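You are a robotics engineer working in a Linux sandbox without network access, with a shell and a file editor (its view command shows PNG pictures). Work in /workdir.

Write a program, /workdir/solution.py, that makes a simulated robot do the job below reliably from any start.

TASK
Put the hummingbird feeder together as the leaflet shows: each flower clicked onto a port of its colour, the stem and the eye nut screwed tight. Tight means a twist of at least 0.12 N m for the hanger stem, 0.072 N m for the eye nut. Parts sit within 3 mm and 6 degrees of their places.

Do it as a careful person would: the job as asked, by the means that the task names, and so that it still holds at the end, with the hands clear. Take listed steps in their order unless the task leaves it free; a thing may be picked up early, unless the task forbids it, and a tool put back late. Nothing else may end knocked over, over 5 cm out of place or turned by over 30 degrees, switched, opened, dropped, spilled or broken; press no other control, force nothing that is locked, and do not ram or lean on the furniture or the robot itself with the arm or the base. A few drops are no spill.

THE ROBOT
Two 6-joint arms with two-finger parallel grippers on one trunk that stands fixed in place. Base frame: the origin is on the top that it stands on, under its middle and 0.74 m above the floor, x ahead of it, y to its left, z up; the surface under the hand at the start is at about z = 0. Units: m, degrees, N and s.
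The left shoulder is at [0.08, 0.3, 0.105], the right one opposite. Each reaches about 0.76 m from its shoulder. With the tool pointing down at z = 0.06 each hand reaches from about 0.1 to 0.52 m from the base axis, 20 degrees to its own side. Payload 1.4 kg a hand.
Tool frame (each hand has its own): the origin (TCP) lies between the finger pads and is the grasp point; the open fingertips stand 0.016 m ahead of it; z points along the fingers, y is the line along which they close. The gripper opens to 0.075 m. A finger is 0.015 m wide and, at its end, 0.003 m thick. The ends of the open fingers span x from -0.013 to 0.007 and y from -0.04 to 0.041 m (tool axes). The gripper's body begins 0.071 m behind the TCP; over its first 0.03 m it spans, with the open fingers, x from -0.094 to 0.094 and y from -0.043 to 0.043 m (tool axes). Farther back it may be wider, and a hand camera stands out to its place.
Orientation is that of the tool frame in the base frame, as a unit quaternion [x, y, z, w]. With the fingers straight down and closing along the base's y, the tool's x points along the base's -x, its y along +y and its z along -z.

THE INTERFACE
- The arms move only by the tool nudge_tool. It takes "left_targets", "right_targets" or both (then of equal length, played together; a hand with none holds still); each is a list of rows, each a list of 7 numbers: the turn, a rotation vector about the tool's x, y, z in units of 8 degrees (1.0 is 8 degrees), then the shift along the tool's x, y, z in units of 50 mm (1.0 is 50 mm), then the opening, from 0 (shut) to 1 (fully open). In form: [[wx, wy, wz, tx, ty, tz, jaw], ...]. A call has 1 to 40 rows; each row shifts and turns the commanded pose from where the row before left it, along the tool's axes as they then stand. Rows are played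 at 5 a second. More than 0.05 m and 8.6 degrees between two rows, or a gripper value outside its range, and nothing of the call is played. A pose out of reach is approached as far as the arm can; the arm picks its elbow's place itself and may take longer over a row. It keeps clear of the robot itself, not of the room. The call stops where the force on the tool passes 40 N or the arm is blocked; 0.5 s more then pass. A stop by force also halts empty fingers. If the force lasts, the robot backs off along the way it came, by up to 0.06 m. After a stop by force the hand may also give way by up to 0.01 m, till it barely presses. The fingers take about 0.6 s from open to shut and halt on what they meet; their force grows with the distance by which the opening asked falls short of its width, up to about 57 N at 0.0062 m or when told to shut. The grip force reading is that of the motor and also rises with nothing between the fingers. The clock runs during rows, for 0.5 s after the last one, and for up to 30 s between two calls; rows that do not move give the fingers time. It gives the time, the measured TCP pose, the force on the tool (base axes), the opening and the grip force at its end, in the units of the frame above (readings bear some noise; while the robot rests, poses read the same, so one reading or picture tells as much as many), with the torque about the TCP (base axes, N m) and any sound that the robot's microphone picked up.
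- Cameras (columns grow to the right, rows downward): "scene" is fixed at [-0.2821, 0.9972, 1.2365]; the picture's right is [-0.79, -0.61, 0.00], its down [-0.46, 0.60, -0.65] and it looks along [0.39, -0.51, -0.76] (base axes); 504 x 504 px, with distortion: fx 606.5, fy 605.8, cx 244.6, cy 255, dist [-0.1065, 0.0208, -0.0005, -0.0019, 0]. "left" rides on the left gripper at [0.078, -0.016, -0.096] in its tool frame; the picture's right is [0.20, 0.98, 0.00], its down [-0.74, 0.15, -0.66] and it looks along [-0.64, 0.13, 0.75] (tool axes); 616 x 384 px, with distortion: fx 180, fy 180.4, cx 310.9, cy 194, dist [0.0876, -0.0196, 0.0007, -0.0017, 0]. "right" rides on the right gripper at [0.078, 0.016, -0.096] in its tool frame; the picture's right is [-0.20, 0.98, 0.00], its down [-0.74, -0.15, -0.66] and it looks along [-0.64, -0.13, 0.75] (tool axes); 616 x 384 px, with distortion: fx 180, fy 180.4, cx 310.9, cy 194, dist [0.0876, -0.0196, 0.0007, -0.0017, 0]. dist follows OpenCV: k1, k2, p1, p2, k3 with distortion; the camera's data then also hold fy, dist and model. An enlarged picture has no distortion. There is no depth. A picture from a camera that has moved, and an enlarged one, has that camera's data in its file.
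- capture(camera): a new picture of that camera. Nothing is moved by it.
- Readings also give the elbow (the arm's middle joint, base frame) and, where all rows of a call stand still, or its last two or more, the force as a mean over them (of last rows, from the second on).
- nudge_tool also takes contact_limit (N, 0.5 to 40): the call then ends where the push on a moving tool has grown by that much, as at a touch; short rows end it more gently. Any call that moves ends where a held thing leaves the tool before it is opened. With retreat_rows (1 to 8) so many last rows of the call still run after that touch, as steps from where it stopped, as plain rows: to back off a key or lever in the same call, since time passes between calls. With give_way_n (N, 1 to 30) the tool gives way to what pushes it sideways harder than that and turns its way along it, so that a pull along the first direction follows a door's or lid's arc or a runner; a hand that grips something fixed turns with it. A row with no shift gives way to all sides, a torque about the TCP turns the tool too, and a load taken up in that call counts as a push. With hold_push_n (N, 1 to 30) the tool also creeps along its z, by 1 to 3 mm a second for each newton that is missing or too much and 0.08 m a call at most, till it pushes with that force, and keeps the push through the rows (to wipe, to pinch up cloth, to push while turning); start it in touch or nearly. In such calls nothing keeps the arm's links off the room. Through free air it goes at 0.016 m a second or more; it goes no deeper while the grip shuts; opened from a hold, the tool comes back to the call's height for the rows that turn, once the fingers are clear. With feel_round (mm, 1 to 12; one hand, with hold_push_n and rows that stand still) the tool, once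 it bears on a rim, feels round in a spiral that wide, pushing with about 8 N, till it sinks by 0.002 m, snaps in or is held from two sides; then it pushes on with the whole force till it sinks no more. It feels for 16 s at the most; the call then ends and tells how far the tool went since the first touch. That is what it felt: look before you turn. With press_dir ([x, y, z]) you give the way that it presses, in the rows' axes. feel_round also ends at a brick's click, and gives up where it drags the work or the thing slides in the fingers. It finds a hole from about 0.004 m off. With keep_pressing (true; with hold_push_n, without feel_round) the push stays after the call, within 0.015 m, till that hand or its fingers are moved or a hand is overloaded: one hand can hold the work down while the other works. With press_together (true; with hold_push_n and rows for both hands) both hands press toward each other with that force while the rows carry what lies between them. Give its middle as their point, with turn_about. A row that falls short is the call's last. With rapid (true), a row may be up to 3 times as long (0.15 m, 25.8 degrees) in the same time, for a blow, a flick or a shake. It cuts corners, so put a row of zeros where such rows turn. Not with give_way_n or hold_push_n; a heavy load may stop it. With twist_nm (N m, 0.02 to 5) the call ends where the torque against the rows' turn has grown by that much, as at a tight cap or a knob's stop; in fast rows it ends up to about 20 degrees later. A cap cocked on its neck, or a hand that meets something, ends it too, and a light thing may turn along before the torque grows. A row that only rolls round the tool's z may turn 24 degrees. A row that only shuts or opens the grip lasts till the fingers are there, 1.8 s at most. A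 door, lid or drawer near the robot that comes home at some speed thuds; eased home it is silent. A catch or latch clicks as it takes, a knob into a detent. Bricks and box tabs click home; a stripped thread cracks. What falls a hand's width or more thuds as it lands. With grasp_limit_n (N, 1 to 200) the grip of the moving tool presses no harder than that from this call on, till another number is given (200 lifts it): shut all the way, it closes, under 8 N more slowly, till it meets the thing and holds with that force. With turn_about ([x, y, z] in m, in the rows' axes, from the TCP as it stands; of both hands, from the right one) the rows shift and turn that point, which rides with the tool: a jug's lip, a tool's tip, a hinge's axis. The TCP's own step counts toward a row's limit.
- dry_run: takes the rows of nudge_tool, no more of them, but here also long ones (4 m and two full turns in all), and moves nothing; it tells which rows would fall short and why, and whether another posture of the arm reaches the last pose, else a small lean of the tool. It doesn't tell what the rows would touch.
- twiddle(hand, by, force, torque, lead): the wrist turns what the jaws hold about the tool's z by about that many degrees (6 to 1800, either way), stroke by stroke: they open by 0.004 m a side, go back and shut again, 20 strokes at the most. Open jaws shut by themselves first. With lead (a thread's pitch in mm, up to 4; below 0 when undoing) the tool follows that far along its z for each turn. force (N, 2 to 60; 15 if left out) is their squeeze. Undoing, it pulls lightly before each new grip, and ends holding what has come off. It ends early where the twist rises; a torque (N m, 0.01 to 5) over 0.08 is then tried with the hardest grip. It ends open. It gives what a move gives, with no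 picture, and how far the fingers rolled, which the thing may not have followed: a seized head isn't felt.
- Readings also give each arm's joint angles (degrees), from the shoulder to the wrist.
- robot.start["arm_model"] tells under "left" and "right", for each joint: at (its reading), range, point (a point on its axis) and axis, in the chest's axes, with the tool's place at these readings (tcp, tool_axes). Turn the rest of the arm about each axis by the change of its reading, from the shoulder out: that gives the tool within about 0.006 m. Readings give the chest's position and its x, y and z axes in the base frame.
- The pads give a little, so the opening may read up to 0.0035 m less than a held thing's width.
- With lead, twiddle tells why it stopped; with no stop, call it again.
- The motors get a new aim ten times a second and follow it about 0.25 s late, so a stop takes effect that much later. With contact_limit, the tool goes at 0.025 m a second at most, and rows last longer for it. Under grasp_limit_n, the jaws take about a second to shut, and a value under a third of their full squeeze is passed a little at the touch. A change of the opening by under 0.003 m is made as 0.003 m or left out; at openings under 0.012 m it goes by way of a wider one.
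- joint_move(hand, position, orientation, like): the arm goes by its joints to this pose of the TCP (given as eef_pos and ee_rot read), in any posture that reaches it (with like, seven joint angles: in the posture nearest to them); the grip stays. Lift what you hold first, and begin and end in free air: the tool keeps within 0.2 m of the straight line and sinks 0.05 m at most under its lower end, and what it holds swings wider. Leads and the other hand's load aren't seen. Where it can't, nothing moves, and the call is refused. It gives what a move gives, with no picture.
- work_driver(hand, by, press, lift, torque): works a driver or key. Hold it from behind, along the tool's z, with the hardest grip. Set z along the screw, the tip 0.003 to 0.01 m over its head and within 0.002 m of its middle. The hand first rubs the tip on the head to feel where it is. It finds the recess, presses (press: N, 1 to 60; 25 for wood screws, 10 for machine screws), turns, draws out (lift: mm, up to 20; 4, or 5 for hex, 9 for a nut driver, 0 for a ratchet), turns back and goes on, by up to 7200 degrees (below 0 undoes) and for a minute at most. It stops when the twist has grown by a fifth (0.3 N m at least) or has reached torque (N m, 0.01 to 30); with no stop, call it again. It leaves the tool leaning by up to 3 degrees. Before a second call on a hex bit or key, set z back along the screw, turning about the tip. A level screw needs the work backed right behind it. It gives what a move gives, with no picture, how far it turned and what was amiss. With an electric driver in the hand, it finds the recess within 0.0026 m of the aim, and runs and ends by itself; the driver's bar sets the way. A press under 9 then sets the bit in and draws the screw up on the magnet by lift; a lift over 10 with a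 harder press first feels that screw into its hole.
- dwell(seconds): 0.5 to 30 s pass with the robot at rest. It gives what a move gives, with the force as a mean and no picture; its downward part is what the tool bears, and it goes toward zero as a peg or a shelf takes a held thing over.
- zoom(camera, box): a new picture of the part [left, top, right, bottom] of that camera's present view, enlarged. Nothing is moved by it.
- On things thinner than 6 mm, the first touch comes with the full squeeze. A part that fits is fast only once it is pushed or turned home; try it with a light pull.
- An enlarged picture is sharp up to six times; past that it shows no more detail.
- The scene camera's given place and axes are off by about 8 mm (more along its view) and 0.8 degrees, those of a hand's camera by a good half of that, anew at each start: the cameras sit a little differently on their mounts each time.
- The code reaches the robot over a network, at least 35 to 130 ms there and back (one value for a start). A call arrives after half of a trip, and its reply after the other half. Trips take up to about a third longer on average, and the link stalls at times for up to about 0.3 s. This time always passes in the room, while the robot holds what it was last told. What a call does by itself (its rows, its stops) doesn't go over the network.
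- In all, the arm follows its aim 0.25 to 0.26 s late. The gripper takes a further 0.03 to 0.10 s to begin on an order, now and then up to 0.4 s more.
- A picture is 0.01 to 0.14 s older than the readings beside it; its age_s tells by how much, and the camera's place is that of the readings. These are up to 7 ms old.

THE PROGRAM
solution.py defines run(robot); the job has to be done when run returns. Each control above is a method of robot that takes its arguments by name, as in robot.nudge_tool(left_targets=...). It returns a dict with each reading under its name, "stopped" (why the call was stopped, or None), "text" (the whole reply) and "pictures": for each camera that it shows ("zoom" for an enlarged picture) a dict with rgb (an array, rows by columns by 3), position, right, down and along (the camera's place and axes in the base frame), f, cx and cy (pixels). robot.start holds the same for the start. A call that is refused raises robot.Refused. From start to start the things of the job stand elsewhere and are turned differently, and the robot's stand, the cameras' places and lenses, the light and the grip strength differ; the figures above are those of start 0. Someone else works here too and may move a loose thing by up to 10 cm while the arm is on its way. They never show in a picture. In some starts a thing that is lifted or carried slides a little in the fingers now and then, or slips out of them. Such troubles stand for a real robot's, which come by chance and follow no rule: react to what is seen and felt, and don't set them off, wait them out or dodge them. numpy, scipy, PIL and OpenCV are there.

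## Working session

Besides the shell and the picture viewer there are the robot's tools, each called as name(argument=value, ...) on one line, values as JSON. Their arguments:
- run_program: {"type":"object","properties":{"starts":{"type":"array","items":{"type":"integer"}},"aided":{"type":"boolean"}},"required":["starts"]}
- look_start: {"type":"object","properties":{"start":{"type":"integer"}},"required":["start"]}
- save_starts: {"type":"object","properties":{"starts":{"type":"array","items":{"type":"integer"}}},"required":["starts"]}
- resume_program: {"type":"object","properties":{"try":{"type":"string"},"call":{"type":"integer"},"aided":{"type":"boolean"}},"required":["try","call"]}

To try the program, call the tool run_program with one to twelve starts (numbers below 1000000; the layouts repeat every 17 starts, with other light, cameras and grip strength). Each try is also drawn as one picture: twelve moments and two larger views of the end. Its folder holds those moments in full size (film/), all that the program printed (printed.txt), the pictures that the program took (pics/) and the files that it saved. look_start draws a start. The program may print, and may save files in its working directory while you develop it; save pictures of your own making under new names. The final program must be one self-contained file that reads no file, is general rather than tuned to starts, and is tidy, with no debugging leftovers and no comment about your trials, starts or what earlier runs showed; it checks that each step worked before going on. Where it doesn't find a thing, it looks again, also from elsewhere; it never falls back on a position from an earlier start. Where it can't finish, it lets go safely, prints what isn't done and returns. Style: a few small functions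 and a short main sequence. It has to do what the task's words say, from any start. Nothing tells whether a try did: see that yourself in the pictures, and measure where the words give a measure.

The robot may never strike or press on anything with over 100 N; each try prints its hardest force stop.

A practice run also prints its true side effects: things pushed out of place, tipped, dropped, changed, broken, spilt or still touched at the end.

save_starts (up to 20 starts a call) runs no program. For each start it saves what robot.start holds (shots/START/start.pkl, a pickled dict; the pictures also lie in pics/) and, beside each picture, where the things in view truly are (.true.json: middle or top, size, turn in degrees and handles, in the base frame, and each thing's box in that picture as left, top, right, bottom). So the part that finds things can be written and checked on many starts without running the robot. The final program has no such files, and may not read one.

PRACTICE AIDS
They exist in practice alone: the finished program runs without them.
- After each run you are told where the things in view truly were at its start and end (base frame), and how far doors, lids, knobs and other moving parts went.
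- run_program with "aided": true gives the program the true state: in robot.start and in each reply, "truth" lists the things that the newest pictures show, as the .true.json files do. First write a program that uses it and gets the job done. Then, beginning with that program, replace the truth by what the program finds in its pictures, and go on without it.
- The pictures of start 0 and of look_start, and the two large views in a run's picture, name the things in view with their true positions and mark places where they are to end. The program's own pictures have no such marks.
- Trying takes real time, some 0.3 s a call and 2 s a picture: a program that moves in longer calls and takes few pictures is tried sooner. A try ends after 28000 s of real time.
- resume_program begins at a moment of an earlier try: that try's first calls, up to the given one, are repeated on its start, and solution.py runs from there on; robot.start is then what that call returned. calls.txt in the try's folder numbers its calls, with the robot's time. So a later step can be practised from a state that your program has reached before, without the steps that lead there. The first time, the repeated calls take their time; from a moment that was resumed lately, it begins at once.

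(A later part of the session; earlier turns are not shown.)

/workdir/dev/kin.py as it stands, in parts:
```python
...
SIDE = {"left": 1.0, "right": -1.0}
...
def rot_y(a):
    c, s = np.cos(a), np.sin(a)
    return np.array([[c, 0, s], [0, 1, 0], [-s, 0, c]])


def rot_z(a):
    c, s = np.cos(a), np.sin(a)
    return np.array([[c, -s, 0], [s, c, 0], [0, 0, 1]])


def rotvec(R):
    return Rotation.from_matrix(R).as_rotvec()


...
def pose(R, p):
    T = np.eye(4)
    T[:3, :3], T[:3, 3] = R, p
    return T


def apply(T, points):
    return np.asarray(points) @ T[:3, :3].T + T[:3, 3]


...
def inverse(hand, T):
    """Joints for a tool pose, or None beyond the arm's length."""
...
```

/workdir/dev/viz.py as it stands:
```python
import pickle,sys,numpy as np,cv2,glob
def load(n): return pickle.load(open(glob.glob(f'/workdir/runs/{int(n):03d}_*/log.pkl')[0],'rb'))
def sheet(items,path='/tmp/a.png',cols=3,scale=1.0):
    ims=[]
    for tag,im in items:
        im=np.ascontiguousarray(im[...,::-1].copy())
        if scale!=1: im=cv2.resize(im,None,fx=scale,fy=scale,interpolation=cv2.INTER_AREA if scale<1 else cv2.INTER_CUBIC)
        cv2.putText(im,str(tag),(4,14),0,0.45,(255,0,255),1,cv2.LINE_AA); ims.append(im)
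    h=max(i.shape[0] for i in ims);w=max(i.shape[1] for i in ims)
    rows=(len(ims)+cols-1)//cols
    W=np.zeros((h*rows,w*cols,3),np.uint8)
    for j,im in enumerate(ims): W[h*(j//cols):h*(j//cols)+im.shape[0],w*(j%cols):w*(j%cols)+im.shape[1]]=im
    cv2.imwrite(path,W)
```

run_program(starts=[12])

```text
start 12: the program crashed; ended at 14 s after 14 calls; force stops 0; side effects: none; picture: runs/006_start12/film.png
truly, at the start (base frame, m): nectar basin middle [0.255, -0.001, 0.042], turned -175.0 degrees; perch ring middle [0.317, 0.245, 0.006], turned 171.0 degrees; feeder cover middle [0.259, -0.203, 0.011], turned -173.0 degrees; sealing ring middle [0.272, 0.476, 0.004], turned -14.0 degrees; rain guard middle [0.462, -0.134, 0.014], turned -155.0 degrees; ant moat middle [0.266, -0.405, 0.013], turned -117.0 degrees; yellow feeding flower middle [0.166, -0.403, 0.006], turned 158.0 degrees; white feeding flower middle [0.176, -0.351, 0.006], turned 109.0 degrees; yellow feeding flower middle [0.463, -0.277, 0.006], turned 107.0 degrees; white feeding flower middle [0.536, -0.425, 0.006], turned 153.0 degrees; yellow feeding flower middle [0.571, -0.339, 0.006], turned -66.0 degrees; white feeding flower middle [0.388, -0.333, 0.006], turned -42.0 degrees; hanger stem middle [0.254, 0.432, 0.061], turned -83.0 degrees; eye nut middle [0.172, 0.537, 0.013], turned -134.0 degrees; leaflet middle [0.599, 0.249, 0.133], turned -90.0 degrees
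truly, at the end (base frame, m): nectar basin middle [0.255, -0.001, 0.042], turned -175.0 degrees; perch ring middle [0.317, 0.245, 0.006], turned 171.0 degrees; feeder cover middle [0.259, -0.203, 0.011], turned -173.0 degrees; sealing ring middle [0.272, 0.476, 0.004], turned -14.0 degrees; rain guard middle [0.462, -0.134, 0.014], turned -155.0 degrees; ant moat middle [0.266, -0.405, 0.013], turned -117.0 degrees; yellow feeding flower middle [0.463, -0.277, 0.006], turned 107.0 degrees; white feeding flower middle [0.536, -0.425, 0.006], turned 153.0 degrees; yellow feeding flower middle [0.571, -0.339, 0.006], turned -66.0 degrees; white feeding flower middle [0.388, -0.333, 0.006], turned -42.0 degrees; hanger stem middle [0.254, 0.432, 0.061], turned -83.0 degrees; eye nut middle [0.172, 0.537, 0.013], turned -134.0 degrees; leaflet middle [0.599, 0.249, 0.133], turned -90.0 degrees
time_s: 8.5
left_eef_pos: [0.3669, 0.1843, 0.1655]
left_ee_rot: [0.162, 0.972, -0.034, 0.166]
left_contact_force: [-3.3, 0.7, -0.9]
left_torque: [-0.05, 0.05, 0.04]
left_width: 0.075
left_grasp_force: 0.1
left_joint angles: [20.3, 4.3, 0.0, 90.7, 65.5, 89.7, 1.4]
left_elbow: [0.097, 0.2859, 0.368]
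right_eef_pos: [0.3702, -0.1872, 0.1675]
right_ee_rot: [-0.161, 0.971, 0.031, 0.173]
right_contact_force: [-4.5, -1.4, -2.3]
right_torque: [0.05, -0.01, -0.07]
right_width: 0.075
right_grasp_force: 0.0
right_joint angles: [19.9, 4.1, 0.0, 90.6, 65.0, 90.1, 1.1]
right_elbow: [0.096, -0.287, 0.3679]
left joints allow a turn about the tool's z of: [120.0, -120.0]
right joints allow a turn about the tool's z of: [120.0, -120.0]
chest position: [0.0001, 0.0002, 0.105]
chest axes: [[1.0, 0.0, 0.0], [0.0, 1.0, 0.0], [0.0, 0.0, 1.0]]
Traceback (most recent call last):
  File "solution.py", line 173, in run
    L.sync(pose(rot_z(-1.3)@TOOL_DOWN,[.27,.06,.10]))
    ~~~~~~^^^^^^^^^^^^^^^^^^^^^^^^^^^^^^^^^^^^^^^^^^^
  File "solution.py", line 115, in sync
    r=s.robot.joint_move(hand=s.hand,position=list(T[:3,3]),orientation=list(Rotation.from_matrix(T[:3,:3]).as_quat())); s.cmd=T.copy(); return s.note(r,'sync')
Refused: it found no way there; nothing moved
```

```bash
cd /workdir/dev; grep -v "^right\|chest\|elbow" ../runs/006*/printed.txt; python3 - <<'EOF'
from viz import *
from kin import *
np.set_printoptions(precision=1,suppress=True,linewidth=200,formatter={'float':lambda x:'%4.1f'%x})
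A=load(6)
L=[e for e in A if 'pic' not in e]
for e in L:
    h=e['hand'];r=e['r'];s=SIDE[h]
    j=r[h+'_joint angles']; q=np.array([-s*j[0],j[1],j[3]-90,j[4]-90,s*(j[5]-90),s*j[6]])
    qc=np.degrees(inverse(h,e['cmd'])); m=np.array([s,1,1,1,s,s])
    print(h[0],'%5.1f %-9s'%(r['time_s'],e['tag'][:9]),(q-qc)*m,(np.array(r[h+'_eef_pos'])-e['cmd'][:3,3])*1e3)
z=[(e['tag'],e['pic']['rgb']) for e in A if 'pic' in e][1:6]+[(e['tag'],e['pic']['rgb']) for e in load(4) if 'pic' in e and e['tag'] in('jaw/1/zoom','jaw/0.35/zoom','jaw/0/zoom','jaw/0.35/full')]
sheet(z)
EOF
```

```text
time_s: 8.5
left_eef_pos: [0.3669, 0.1843, 0.1655]
left_ee_rot: [0.162, 0.972, -0.034, 0.166]
left_contact_force: [-3.3, 0.7, -0.9]
left_torque: [-0.05, 0.05, 0.04]
left_width: 0.075
left_grasp_force: 0.1
left_joint angles: [20.3, 4.3, 0.0, 90.7, 65.5, 89.7, 1.4]
left joints allow a turn about the tool's z of: [120.0, -120.0]
Traceback (most recent call last):
  File "solution.py", line 173, in run
    L.sync(pose(rot_z(-1.3)@TOOL_DOWN,[.27,.06,.10]))
    ~~~~~~^^^^^^^^^^^^^^^^^^^^^^^^^^^^^^^^^^^^^^^^^^^
  File "solution.py", line 115, in sync
    r=s.robot.joint_move(hand=s.hand,position=list(T[:3,3]),orientation=list(Rotation.from_matrix(T[:3,:3]).as_quat())); s.cmd=T.copy(); return s.note(r,'sync')
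Refused: it found no way there; nothing moved
l   1.0 sync      [-0.3 -0.3 -1.3  1.9 -0.2  0.5] [-4.7 -1.5  6.6]
r   2.4 sync      [-0.1  1.0  1.1  0.6 -0.0 -1.7] [-5.0 -2.5 -11.2]
l   3.8 rest      [-0.3 -0.3 -0.7  0.7 -0.3  0.5] [-1.7 -2.6  4.4]
r   3.8 rest      [-0.1  1.0  0.8  0.6 -0.0 -0.4] [-4.6 -1.1 -10.2]
l   5.5 rapid     [ 0.1 -0.1 -0.3  0.4  0.7 -2.5] [-3.7  1.3  0.7]
r   5.5 rapid     [-0.1  1.4 -1.8  0.5 -0.2 -2.3] [ 3.4 -2.4  2.0]
l   6.5 rest      [ 0.3 -0.1 -0.2  0.4  0.3 -1.1] [-2.7  1.1  0.9]
r   6.5 rest      [ 0.0  1.4 -1.7  0.5 -0.3 -0.8] [ 4.1 -2.9  2.2]
l   8.5 rapid     [-0.3 -0.7  0.7  0.5 -0.3  1.4] [-6.2 -1.8 -0.1]
r   8.5 rapid     [ 0.1 -0.9  0.6  0.0  0.1  1.1] [-2.9 -1.1  1.9]
l   9.5 rest      [-0.3 -0.7  0.7  0.5 -0.2  0.9] [-5.9 -1.3  0.0]
r   9.5 rest      [ 0.1 -0.8  0.5  0.0  0.1  0.6] [-2.1 -1.5  2.1]
r  10.9 sync      [ 0.3  0.8 -0.9  3.9  0.3  0.7] [-3.5 -6.8 -10.0]
l  12.0 sync      [-0.3 -0.4 -0.2 -1.1 -0.2 -4.1] [ 2.1 -2.7  2.3]
l  13.8           [-0.3 -0.4 -0.1 -0.8 -0.2 -0.6] [ 1.0 -4.0  2.4]
```

View /tmp/a.png

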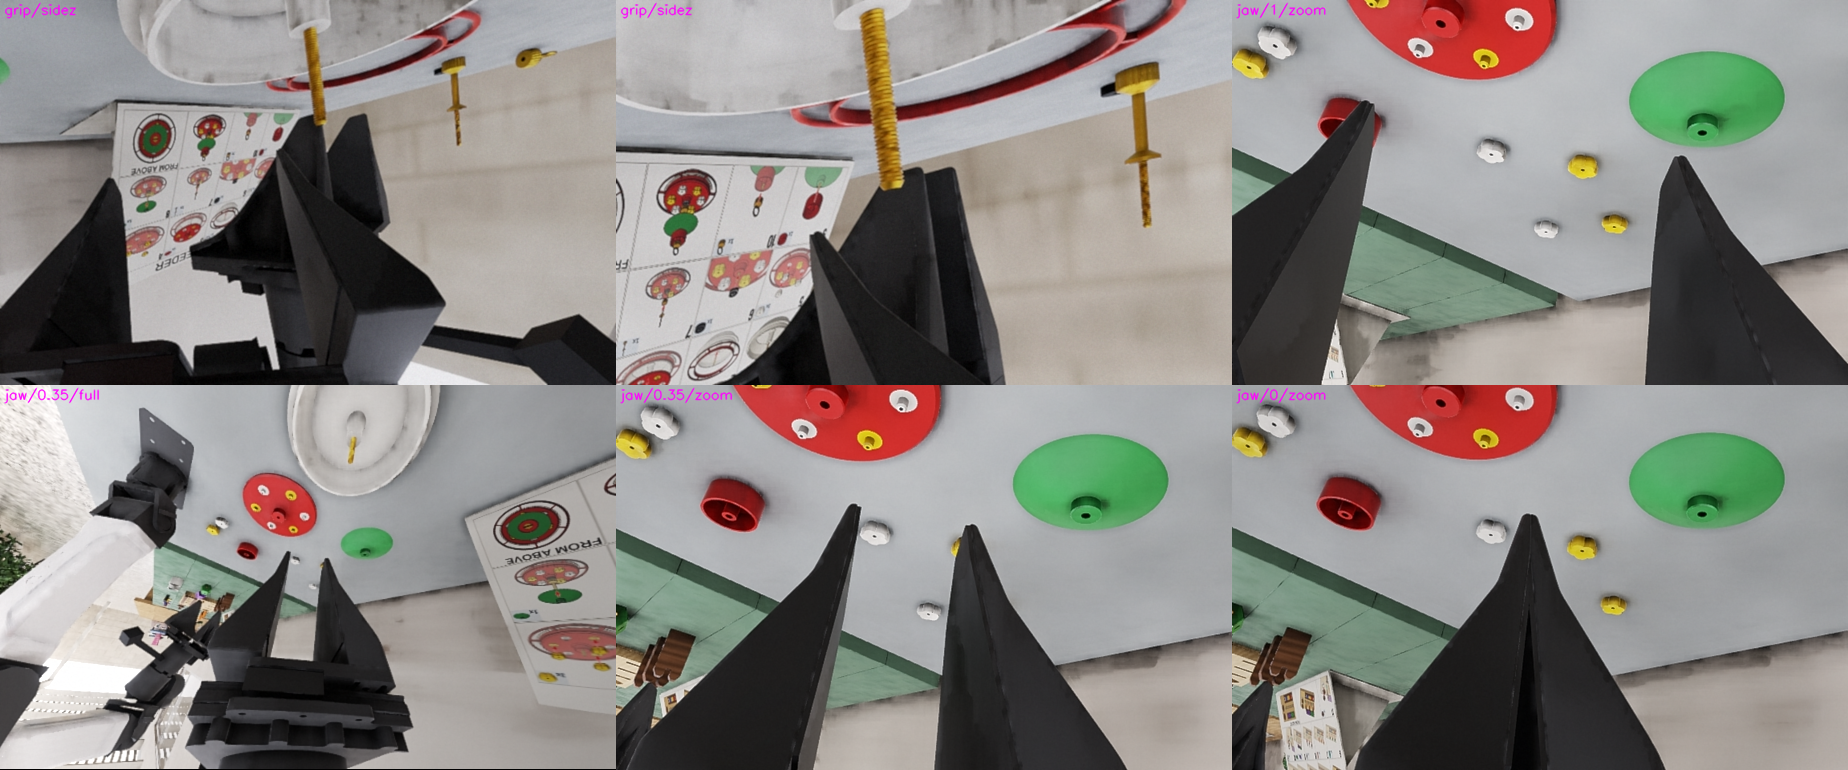

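```bash
cd /workdir/dev; cat > fit0.py <<'EOF'
import cv2
from kin import *
from scipy.optimize import least_squares
from scipy.ndimage import map_coordinates, gaussian_filter1d
class View:
    def __init__(s,pic):
        s.rgb=pic['rgb']; s.f=np.array([pic['f'],pic.get('fy',pic['f'])]); s.c=np.array([pic['cx'],pic['cy']]); s.dist=np.array(pic.get('dist',[0]*5),float)
        R=Rotation.from_matrix(np.array([pic['right'],pic['down'],pic['along']]).T).as_matrix(); s.T=pose(R,pic['position'])
        im=s.rgb.astype(np.float32); R_,G,B=im[...,0],im[...,1],im[...,2]
        s.ch={'red':R_-G,'green':G-R_,'yellow':G-B,'light':(R_+G+B)/3,'dark':-(R_+G+B)/3,'port':G,'brass':R_-B}
    def project(s,P):
        x,y=P[...,0]/P[...,2],P[...,1]/P[...,2]; r2=x*x+y*y; k=s.dist
        g=1+k[0]*r2+k[1]*r2*r2
        return np.stack([x*g+2*k[2]*x*y+k[3]*(r2+2*x*x),y*g+k[2]*(r2+2*y*y)+2*k[3]*x*y],-1)*s.f+s.c
def circle(r,z,x=0,y=0,n=48):
    a=np.arange(n)*2*np.pi/n
    return np.stack([x+r*np.cos(a),y+r*np.sin(a),np.full(n,z*1.0)],1)
def lathe(*prof,x=0,y=0,n=48): return np.vstack([circle(r,z,x,y,n) for r,z in prof])
def outline(v,T,pieces,others=(),step=5):
    """samples on the union's silhouette as (piece, i, j, t), normals"""
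    uv=[v.project(apply(T,p)) for p in list(pieces)+list(others)]
    hulls=[cv2.convexHull(u.astype(np.float32),returnPoints=False)[:,0] for u in uv]
    out=[]
    for k,(u,h) in enumerate(zip(uv[:len(pieces)],hulls)):
        h2=np.roll(h,-1); d=u[h2]-u[h]; l=np.linalg.norm(d,axis=1); cum=np.r_[0,np.cumsum(l)]
        n=max(10,int(cum[-1]/step)); s_=(np.arange(n)+.5)*cum[-1]/n
        e=np.searchsorted(cum,s_)-1; t=(s_-cum[e])/l[e]
        pt=u[h[e]]+d[e]*t[:,None]; N=np.stack([d[e,1],-d[e,0]],1)/l[e,None]
        if ((pt-u.mean(0))*N).sum()<0: N=-N
        ok=np.ones(n,bool)
        for m,(u2,hh) in enumerate(zip(uv,hulls)):
            if m!=k:
                poly=u2[hh].astype(np.float32)
                ok&=np.array([cv2.pointPolygonTest(poly,(float(p[0]),float(p[1])),True)<(-1.5) for p in pt+N*.5])
        out.append((k,h[e][ok],h2[e][ok],t[ok],N[ok]))
    return out
def pts(pieces,out): return np.vstack([pieces[k][i]*(1-t[:,None])+pieces[k][j]*t[:,None] for k,i,j,t,N in out])
def edges(v,ch,uv,N,reach,minstep=12,avoid=True):
    s=np.arange(-reach-2,reach+2.01,.5); P=uv[:,None]+N[:,None]*s[None,:,None]
    prof=map_coordinates(v.ch[ch],[P[...,1],P[...,0]],order=1,mode='nearest')
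    g=-gaussian_filter1d(prof,2,axis=1,order=1)*2
    w=g*np.exp(-.5*(s/(reach*1.0))**2); k=np.argmax(w[:,2:-2],1)+2; r=np.arange(len(k))
    for _ in range(2): k=np.clip(k+np.where(g[r,k+1]>g[r,k],1,np.where(g[r,k-1]>g[r,k],-1,0)),1,len(s)-2)
    a,b,c=g[r,k-1],g[r,k],g[r,k+1]; off=s[k]+.5*np.clip(.5*(a-c)/np.minimum(a-2*b+c,-1e-6),-1,1)
    q=uv+N*off[:,None]; H,W=v.rgb.shape[:2]
    ok=(b>minstep/3)&(q[:,0]>3)&(q[:,0]<W-4)&(q[:,1]>3)&(q[:,1]<H-4)
    if avoid and ch!='dark':
        o=q+N*3; ok&=map_coordinates(v.rgb.max(2),[o[:,1],o[:,0]],order=0,mode='nearest')>62
    return q,ok
def moved(T,x): return pose(Rotation.from_rotvec(x[3:]).as_matrix()@T[:3,:3],T[:3,3]+x[:3])
def draw(v,T,model,scale=1):
    im=cv2.resize(v.rgb,None,fx=scale,fy=scale,interpolation=cv2.INTER_CUBIC)
    for ch,pieces,*oth in model:
        P=pts(pieces,outline(v,T,pieces,oth[0] if oth else (),3))
        for u in (v.project(apply(T,P))+.5)*scale-.5: cv2.circle(im,(int(u[0]*16),int(u[1]*16)),8,(0,0,255),-1,cv2.LINE_AA,4)
    return im
def bundle(views,Ts,make,p0,free,reaches=(14,10,6,4,3,3),rot_sigma=0.05,verbose=True):
    p=dict(p0); Ts=list(Ts); T0=[T.copy() for T in Ts]
    for it,reach in enumerate(reaches):
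        M=make(p); obs=[]
        for v,T in zip(views,Ts):
            o=[]
            for ch,pieces,*oth in M:
                out=outline(v,T,pieces,oth[0] if oth else ()); P=pts(pieces,out); N=np.vstack([x[4] for x in out])
                if len(P)==0: o.append(None); continue
                q,ok=edges(v,ch,v.project(apply(T,P)),N,reach); o.append((out,q,N,ok))
            obs.append(o)
        fr=free if it>=min(2,len(reaches)-1) else []
        def res(x):
            pp=dict(p); pp.update({k:p[k]+x[6*len(Ts)+i] for i,k in enumerate(fr)}); M=make(pp); R=[]
            for n,(v,T,o) in enumerate(zip(views,Ts,obs)):
                T=moved(T,x[6*n:6*n+6]*[1e-3,1e-3,1e-3,1e-2,1e-2,1e-2])
                for m,ob in zip(M,o):
                    if ob is None: continue
                    out,q,N,ok=ob; R.append(((v.project(apply(T,pts(m[1],out)))-q)*N).sum(1)[ok])
                R.append(rotvec(T[:3,:3]@T0[n][:3,:3].T)/rot_sigma)
            R.append(x[6*len(Ts):]/5)
            return np.concatenate(R)
        r=least_squares(res,np.zeros(6*len(Ts)+len(fr)),loss='cauchy',f_scale=max(.5,reach/4),max_nfev=12,diff_step=None)
        Ts=[moved(T,r.x[6*n:6*n+6]*[1e-3,1e-3,1e-3,1e-2,1e-2,1e-2]) for n,T in enumerate(Ts)]
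        p.update({k:p[k]+r.x[6*len(Ts)+i] for i,k in enumerate(fr)})
    if verbose: print('n',len(r.fun),'med',np.median(abs(r.fun)).round(3),{k:round(float(p[k]),2) for k in free})
    return p,Ts
def blob_shift(v,T,mask,centre):
    n,lab,st,ce=cv2.connectedComponentsWithStats(mask.astype(np.uint8))
    P=apply(T,centre); u=v.project(P)
    k=min([i for i in range(1,n) if st[i,4]>300],key=lambda i:np.linalg.norm(ce[i]-u)/np.sqrt(st[i,4]))
    T=T.copy(); T[:2,3]+=(ce[k]-u)/v.f*P[2]; return T
EOF
cat > g1.py <<'EOF'
from fit0 import *
from viz import *
L=load(4)
E=[e for e in L if 'pic' in e and e['tag'].startswith('feeder cover') and e['tag'].endswith('zoom')]
V=[View(e['pic']) for e in E]
def make(p):
    m=lambda k:p[k]*1e-3
    body=lathe((.079,m('z0')),(.079,m('z1')),(m('rt'),m('zd')),n=96)
    A=np.arange(6)*np.pi/3; xy=[(m('rp')*np.cos(a),m('rp')*np.sin(a)) for a in A]
    M=[('red',[body],[lathe((.013,.022))])]
    for x,y in xy:
        M.append(('port',[lathe((m('rd'),m('zd')+.0003),x=x,y=y),lathe((m('rg'),m('zd')),(m('rg'),m('zg')),x=x,y=y)]))
        M.append(('dark',[lathe((m('ro'),m('zg')),x=x,y=y)]))
    M.append(('dark',[lathe((m('rh'),m('zb')))]))
    return M
p=dict(z0=2,z1=5,rt=76,zd=7,rp=52,rd=10,rg=3.6,zg=14,ro=1.4,rh=3.3,zb=22)
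Ts=[]
for v in V:
    T=np.linalg.inv(v.T)@pose(rot_z(np.radians(-173)),[.259,-.203,0])
    Ts.append(T)
# coarse: align ports by blobs
for n,(v,T) in enumerate(zip(V,Ts)):
    red=(v.ch['red']>60).astype(np.uint8); k,lab,st,ce=cv2.connectedComponentsWithStats(1-red)
    u0=v.project(apply(T,[0,0,0])); c=np.array([ce[i] for i in range(1,k) if 250<st[i,4]<4000])
    best=None
    for yaw in range(0,60,5):
        P=circle(.052,.008,n=6)@rot_z(np.radians(yaw)).T; u=v.project(apply(T,P))
        for a in u:
            for b in c:
                if np.linalg.norm(b-a)>60: continue
                d=np.linalg.norm((u+b-a)[:,None]-c[None],axis=2); sc=np.minimum(d.min(1),20).sum()
                if best is None or sc<best[0]: best=(sc,yaw,P,c[d.argmin(1)],d.min(1)<20)
    _,yaw,P,c,ok=best
    r=least_squares(lambda x:np.r_[(v.project(apply(moved(T,x),P))-c)[ok].ravel(),x[3:]*10],np.zeros(6))
    Ts[n]=moved(T,r.x)@pose(rot_z(np.radians(yaw)),[0,0,0]); print(n,yaw,ok.sum(),end='; ')
keep=[0,1,2,3,4,5,6,7]
p,Ts=bundle([V[i] for i in keep],[Ts[i] for i in keep],make,p,['z0','z1','zd','rp','rd','zg','ro','rh','rg'],reaches=(5,4,4,3,2,2))
sheet([(i,draw(V[i],T,make(p),1)) for i,T in list(zip(keep,Ts))[2:8]])
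np.set_printoptions(precision=2,suppress=True)
for i,T in zip(keep,Ts):
    W=V[i].T@T; print(i,(W[:3,3]-[.259,-.203,0])*1e3,np.degrees(W[:2,2]),np.degrees(np.arctan2(W[1,0],W[0,0]))%60)
EOF
time python3 g1.py
```

```text
0 30 6; 1 30 6; 2 30 6; 3 30 6; 4 30 6; 5 30 6; 6 25 5; 7 30 5; n 2924 med 0.108 {'z0': 2.5, 'z1': 2.6, 'zd': 5.86, 'rp': 52.96, 'rd': 10.21, 'zg': 14.08, 'ro': 1.25, 'rh': 3.41, 'rg': 3.38}
0 [ 8.11 -1.96 -3.85] [-2.98  1.19] 35.16749567841316
1 [ 5.84  0.04 -4.78] [-3.17  1.19] 35.3569065906681
2 [ 7.2   5.62 -1.77] [-3.79  0.47] 35.37379718480153
3 [ 2.67 -4.16 -5.36] [-2.74  1.53] 34.938743848858905
4 [8.31 0.34 3.08] [-2.91  0.11] 34.55347420899122
5 [8.07 0.27 2.81] [-2.86  0.15] 34.55579504539341
6 [ 1.08 -1.72  3.17] [-2.34 -0.22] 34.344746636772584
7 [ 1.9  -0.48 -2.72] [-2.76  1.01] 35.43298548865124
real	0m17.039s
user	0m20.680s
sys	0m0.303s
```

View /tmp/a.png

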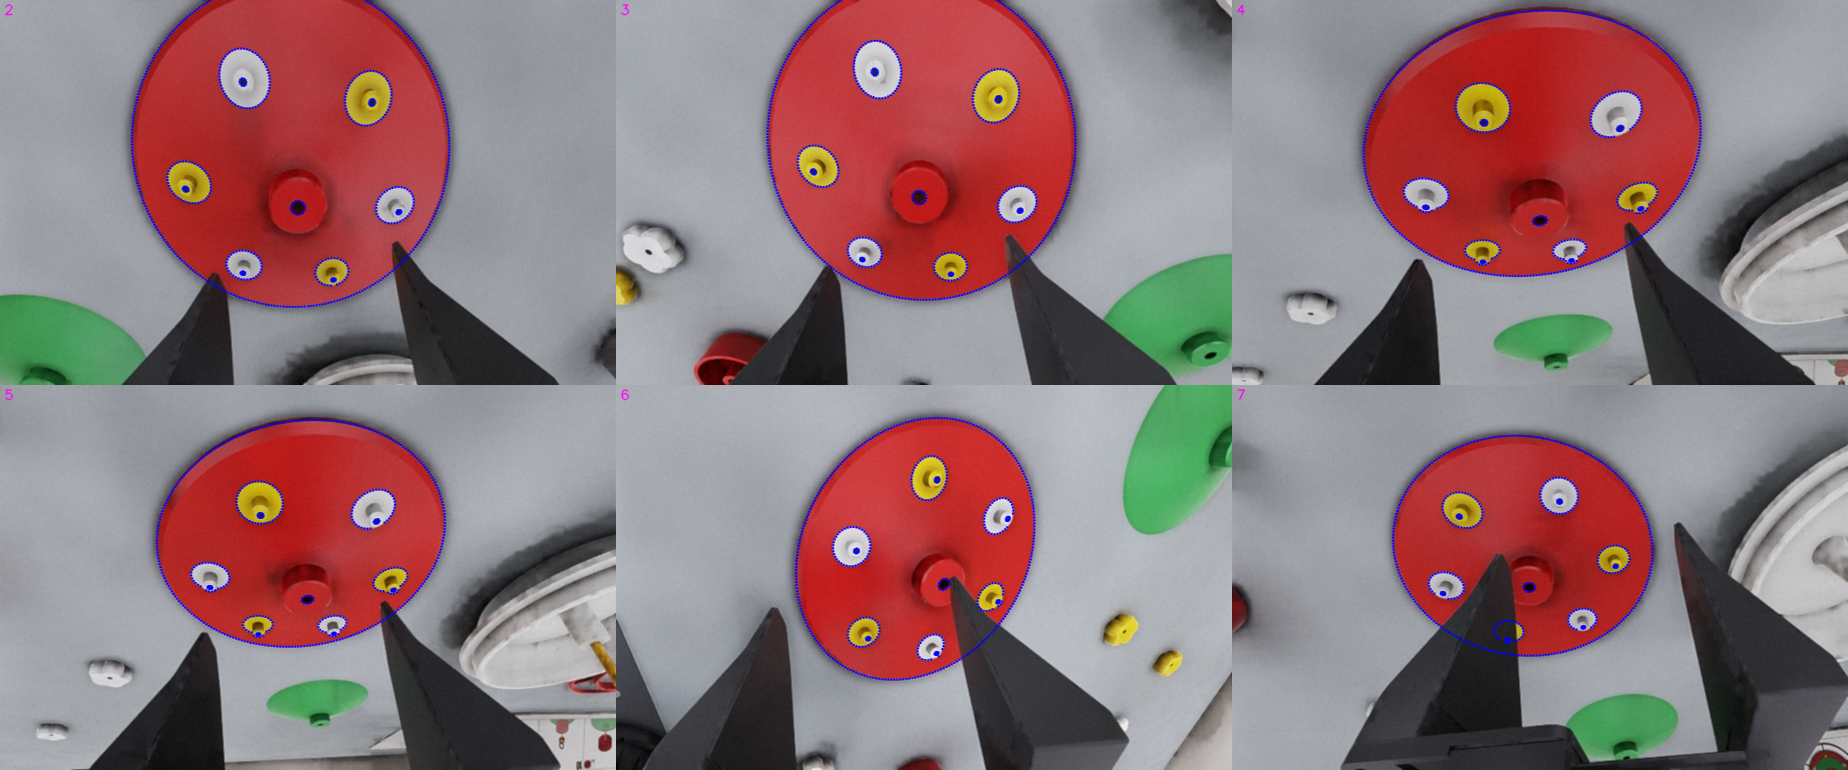

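```bash
cd /workdir/dev; cat > g2.py <<'EOF'
from fit0 import *
from viz import *
import sys
L=load(4)
np.set_printoptions(precision=2,suppress=True)
def get(name): return [e for e in L if 'pic' in e and e['tag'].startswith(name) and e['tag'].endswith('zoom')]
def corr(e,T):
    # rough tilt correction for the right hand
    return T
out=[]
def do(name,W0,make,p,free,mask,centre,idx=None,reaches=(10,8,6,4,3,2,2),fix=None,rs=0.05):
    E=get(name); E=[E[i] for i in idx] if idx else E
    V=[View(e['pic']) for e in E]; Ts=[]
    for e,v in zip(E,V):
        T=np.linalg.inv(v.T)@(pose(rot_y(-.05),[0,0,0]) if 0 else np.eye(4))@W0
        Ts.append(blob_shift(v,T,mask(v),centre))
    p,Ts=bundle(V,Ts,make,p,free,reaches=reaches,rot_sigma=rs)
    for v,T in zip(V,Ts):
        W=v.T@T; print('  ',(W[:3,3]-W0[:3,3])*1e3,np.degrees(rotvec(W[:3,:3]@W0[:3,:3].T)))
    out.extend([(name,draw(v,T,make(p),1)) for v,T in zip(V,Ts)][:3])
    return p
def mm(p): return lambda k:p[k]*1e-3
def moat(p):
    m=mm(p)
    return [('red',[lathe((m('rb'),0),(.028,m('z1')),(.028,.026))]),('dark',[lathe((m('ri'),.026))]),('dark',[lathe((m('rh'),m('zt')))]),('light',[lathe((m('rt'),m('zt')))])]
do('ant moat',pose(np.eye(3),[.266,-.405,0]),moat,dict(rb=27,z1=1.5,ri=25.5,rh=3.4,zt=26,rt=6),['rb','ri','rh','zt','rt'],lambda v:v.ch['red']>40,[0,0,.013])
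def guard(p):
    m=mm(p)
    return [('green',[lathe((.06,0),(.06,m('z1')),(m('rb'),m('zb')),n=96),lathe((m('rb'),m('zb')),(m('rb'),.028))]),('dark',[lathe((m('rh'),.028))]),('light',[lathe((m('rb'),.028))])]
do('rain guard',pose(np.eye(3),[.462,-.134,0]),guard,dict(z1=1.5,rb=10,zb=19,rh=3.4),['z1','rb','rh'],lambda v:v.ch['green']>30,[0,0,.005],reaches=(16,12,8,6,4,3,2,2))
def ring12(R,r,z):
    a=np.arange(13)*np.pi/6+A0; C=np.stack([R*np.cos(a),0*a,z+R*np.sin(a)],1)
    b=np.arange(12)*np.pi/6
    sec=[C[i]+r*(np.cos(b)[:,None]*[np.cos(a[i]),0,np.sin(a[i])]+np.sin(b)[:,None]*[0,1,0]) for i in range(13)]
    return [np.vstack([sec[i],sec[i+1]]) for i in range(12)]
A0=0
def nut(p):
    m=mm(p)
    return [('brass',[lathe((m('r0'),0),(m('r'),m('z0')),(m('r'),m('z1')),(m('r2'),m('z2')))]+ring12(m('R'),m('t'),m('zc'))),('dark',[lathe((m('rh'),0))])][:1]
Wn=pose(rot_z(np.radians(-134+90))@rot_y(-np.pi/2)@rot_z(np.pi/2),[0,0,0]); Wn[:3,3]=np.array([.172,.537,.013])-Wn[:3,2]*.0205
print(Wn)
do('eye nut',Wn,nut,dict(r0=12,r=13,z0=1,z1=13,r2=5,z2=18,R=10,t=2,zc=29,rh=3),['z0','z1','z2','R','t','zc','r2'],lambda v:v.ch['brass']>60,[0,0,.014],reaches=(20,16,12,8,6,4,3,2,2),rs=.1)
def stem(p):
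    m=mm(p)
    return [('brass',[lathe((.012,0),(.013,.001),(.013,m('z1')),(m('r1'),m('z2'))),lathe((m('r1'),m('z2')),(m('r1'),m('zc0'))),lathe((m('r1'),m('zc0')),(m('rc'),m('zc1')),(m('rc'),m('zc2'))),lathe((m('rt'),m('zc2')),(m('rt'),.121))])]
do('hanger stem',pose(np.eye(3),[.254,.432,0]),stem,dict(z1=13,r1=4.3,z2=18,zc0=58,zc1=62,zc2=64,rc=11,rt=3),['z1','r1','zc1','zc2','rc','rt'],lambda v:v.ch['brass']>60,[0,0,.05],reaches=(16,12,8,6,4,3,2,2))
sheet(out)
EOF
time python3 g2.py
```

```text
n 539 med 0.175 {'rb': 26.08, 'ri': 25.55, 'rh': 3.47, 'zt': 26.93, 'rt': 7.24}
   [ -9.56 -26.02  -5.54] [-2.68  0.67  0.34]
   [-10.21 -25.17  -5.24] [-2.5   0.82  0.94]
   [-10.19 -25.11  -5.2 ] [-2.5   0.81  0.99]
n 510 med 0.102 {'z1': 1.01, 'rb': 12.19, 'rh': 3.31}
   [12.18 -2.67 -6.95] [-1.97 -2.    0.62]
   [12.58 -1.75  1.61] [-0.84 -1.92  2.18]
   [12.1 -0.9  8.3] [ 0.2  -1.92 -1.  ]
[[ 0.69 -0.   -0.72  0.19]
 [ 0.72  0.    0.69  0.52]
 [ 0.   -1.    0.    0.01]
 [ 0.    0.    0.    1.  ]]
n 590 med 0.496 {'z0': 0.03, 'z1': 10.53, 'z2': 17.03, 'R': 10.76, 't': 1.94, 'zc': 26.56, 'r2': 2.79}
   [ 3.66 -2.18 -3.22] [30.37 -0.04  1.03]
   [-1.66  1.08 -9.8 ] [11.15 39.49  0.53]
   [-0.48 -7.01  3.22] [ 4.02 -0.56  0.32]
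   [ 2.19 -6.02  3.96] [-0.51 -0.43 -0.98]
n 323 med 0.101 {'z1': 13.14, 'r1': 3.71, 'zc1': 67.39, 'zc2': 70.14, 'rc': 10.93, 'rt': 2.77}
   [ 7.92 -2.91 -4.95] [-0.78  1.05 -0.31]
   [ 7.86 -2.31 -4.74] [-0.97  1.48 -0.35]
   [ 7.54 -2.4  -4.44] [-0.73  1.21  0.25]
real	0m9.506s
user	0m9.871s
sys	0m0.156s
```

View /tmp/a.png

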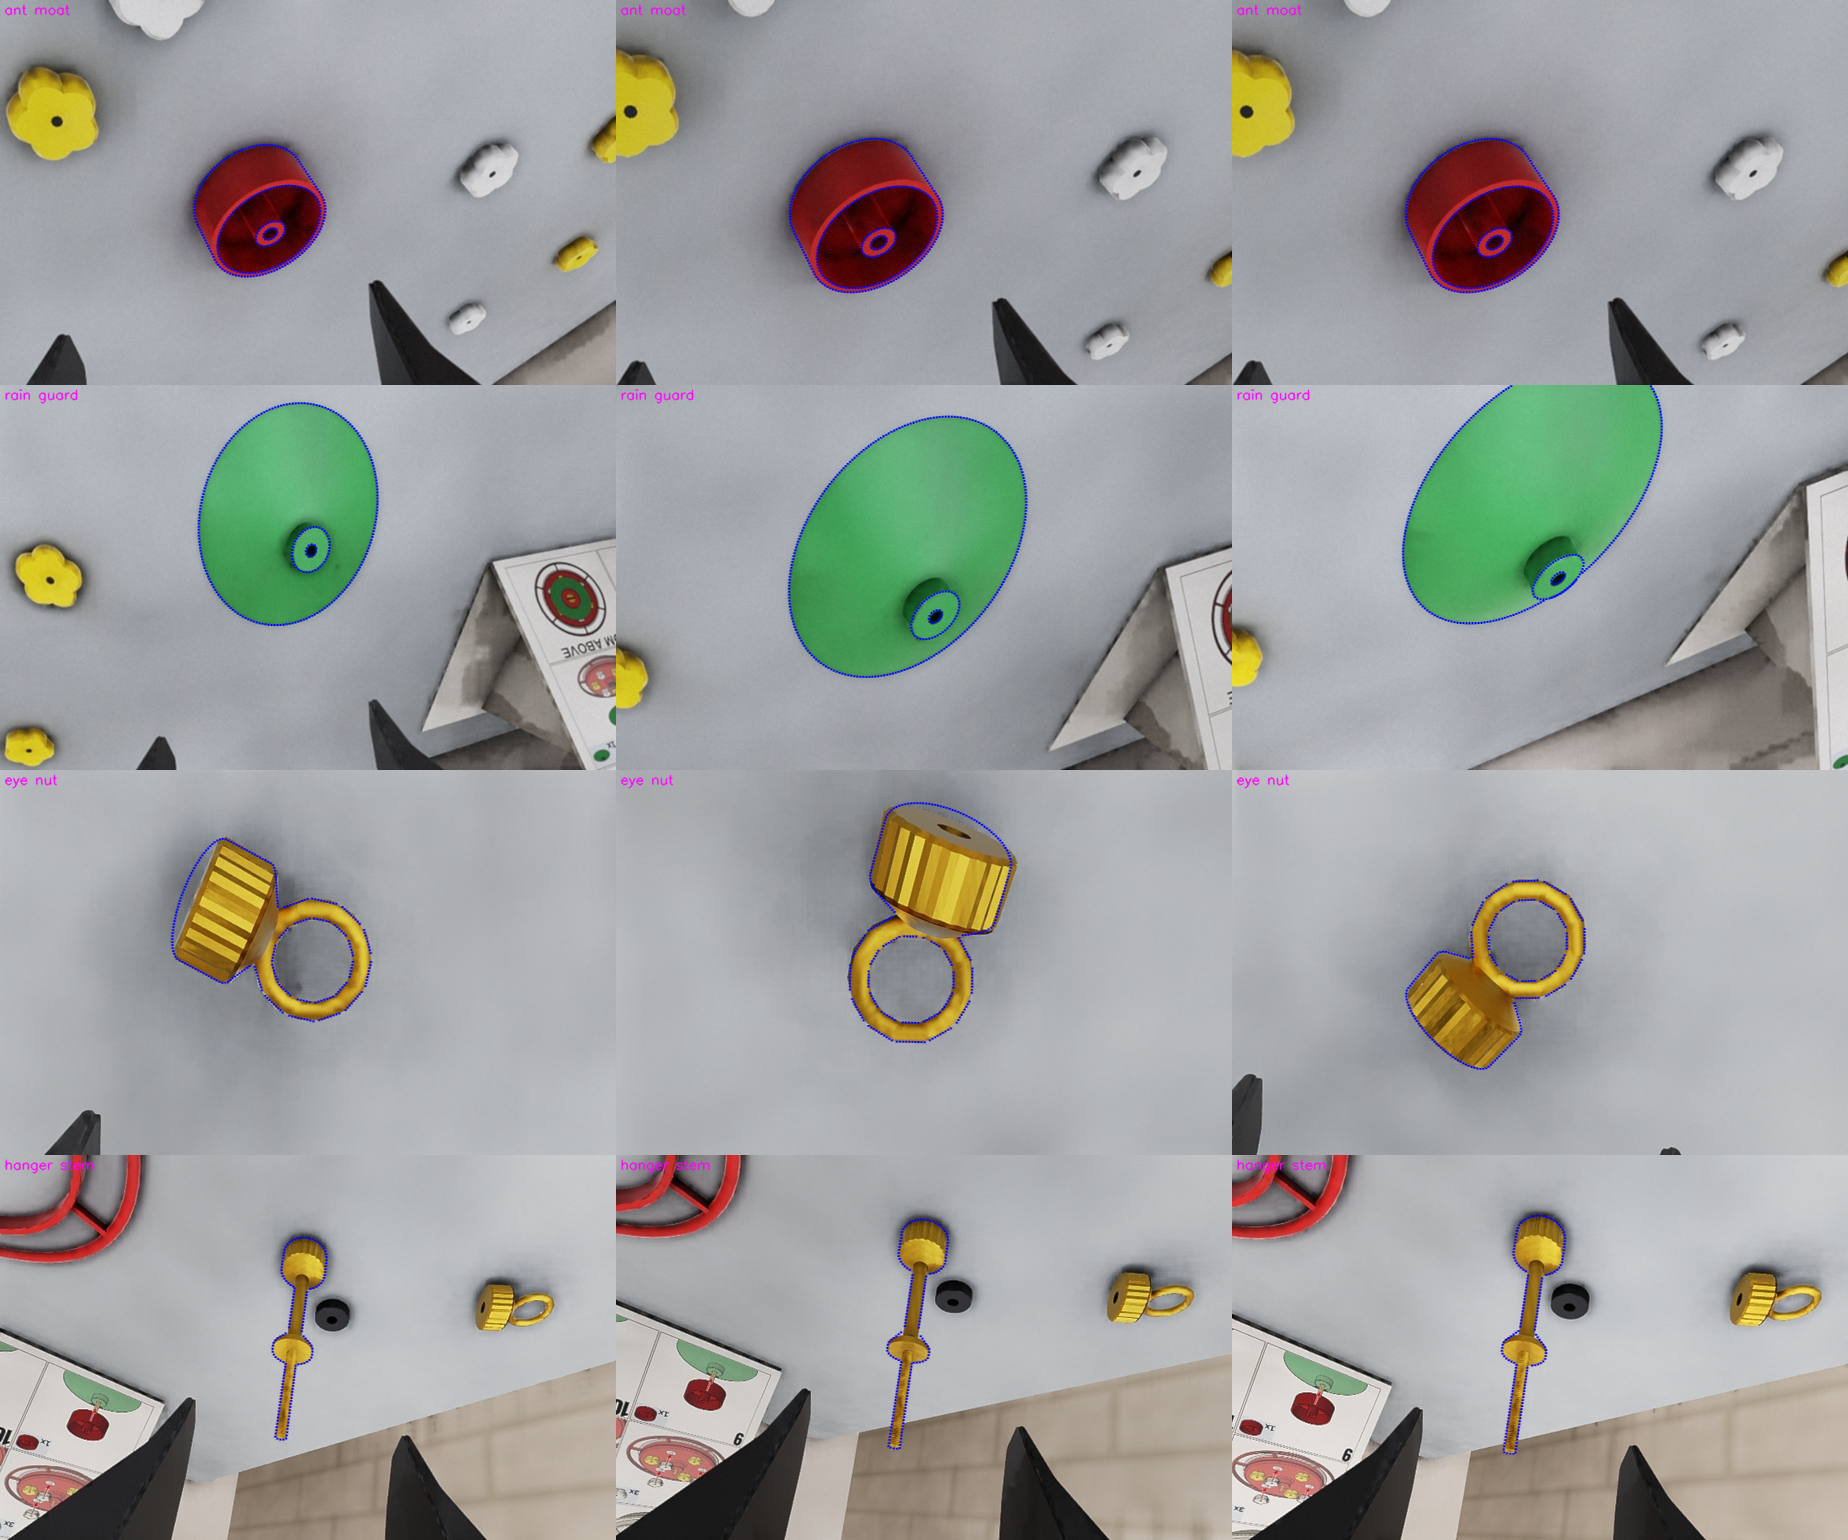

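```bash
cd /workdir/dev; python3 - <<'EOF'
from viz import *
L=load(4)
z=[(e['tag'],e['pic']['rgb']) for e in L if 'pic' in e and e['tag'].endswith('zoom') and 'basin' in e['tag']]
print(len(z))
z2=[(e['tag'],e['pic']['rgb']) for e in load(6) if 'pic' in e][:1]
sheet([z[5],z[6],z[7],z2[0]],cols=2,scale=1.3)
EOF
```

```text
9
```

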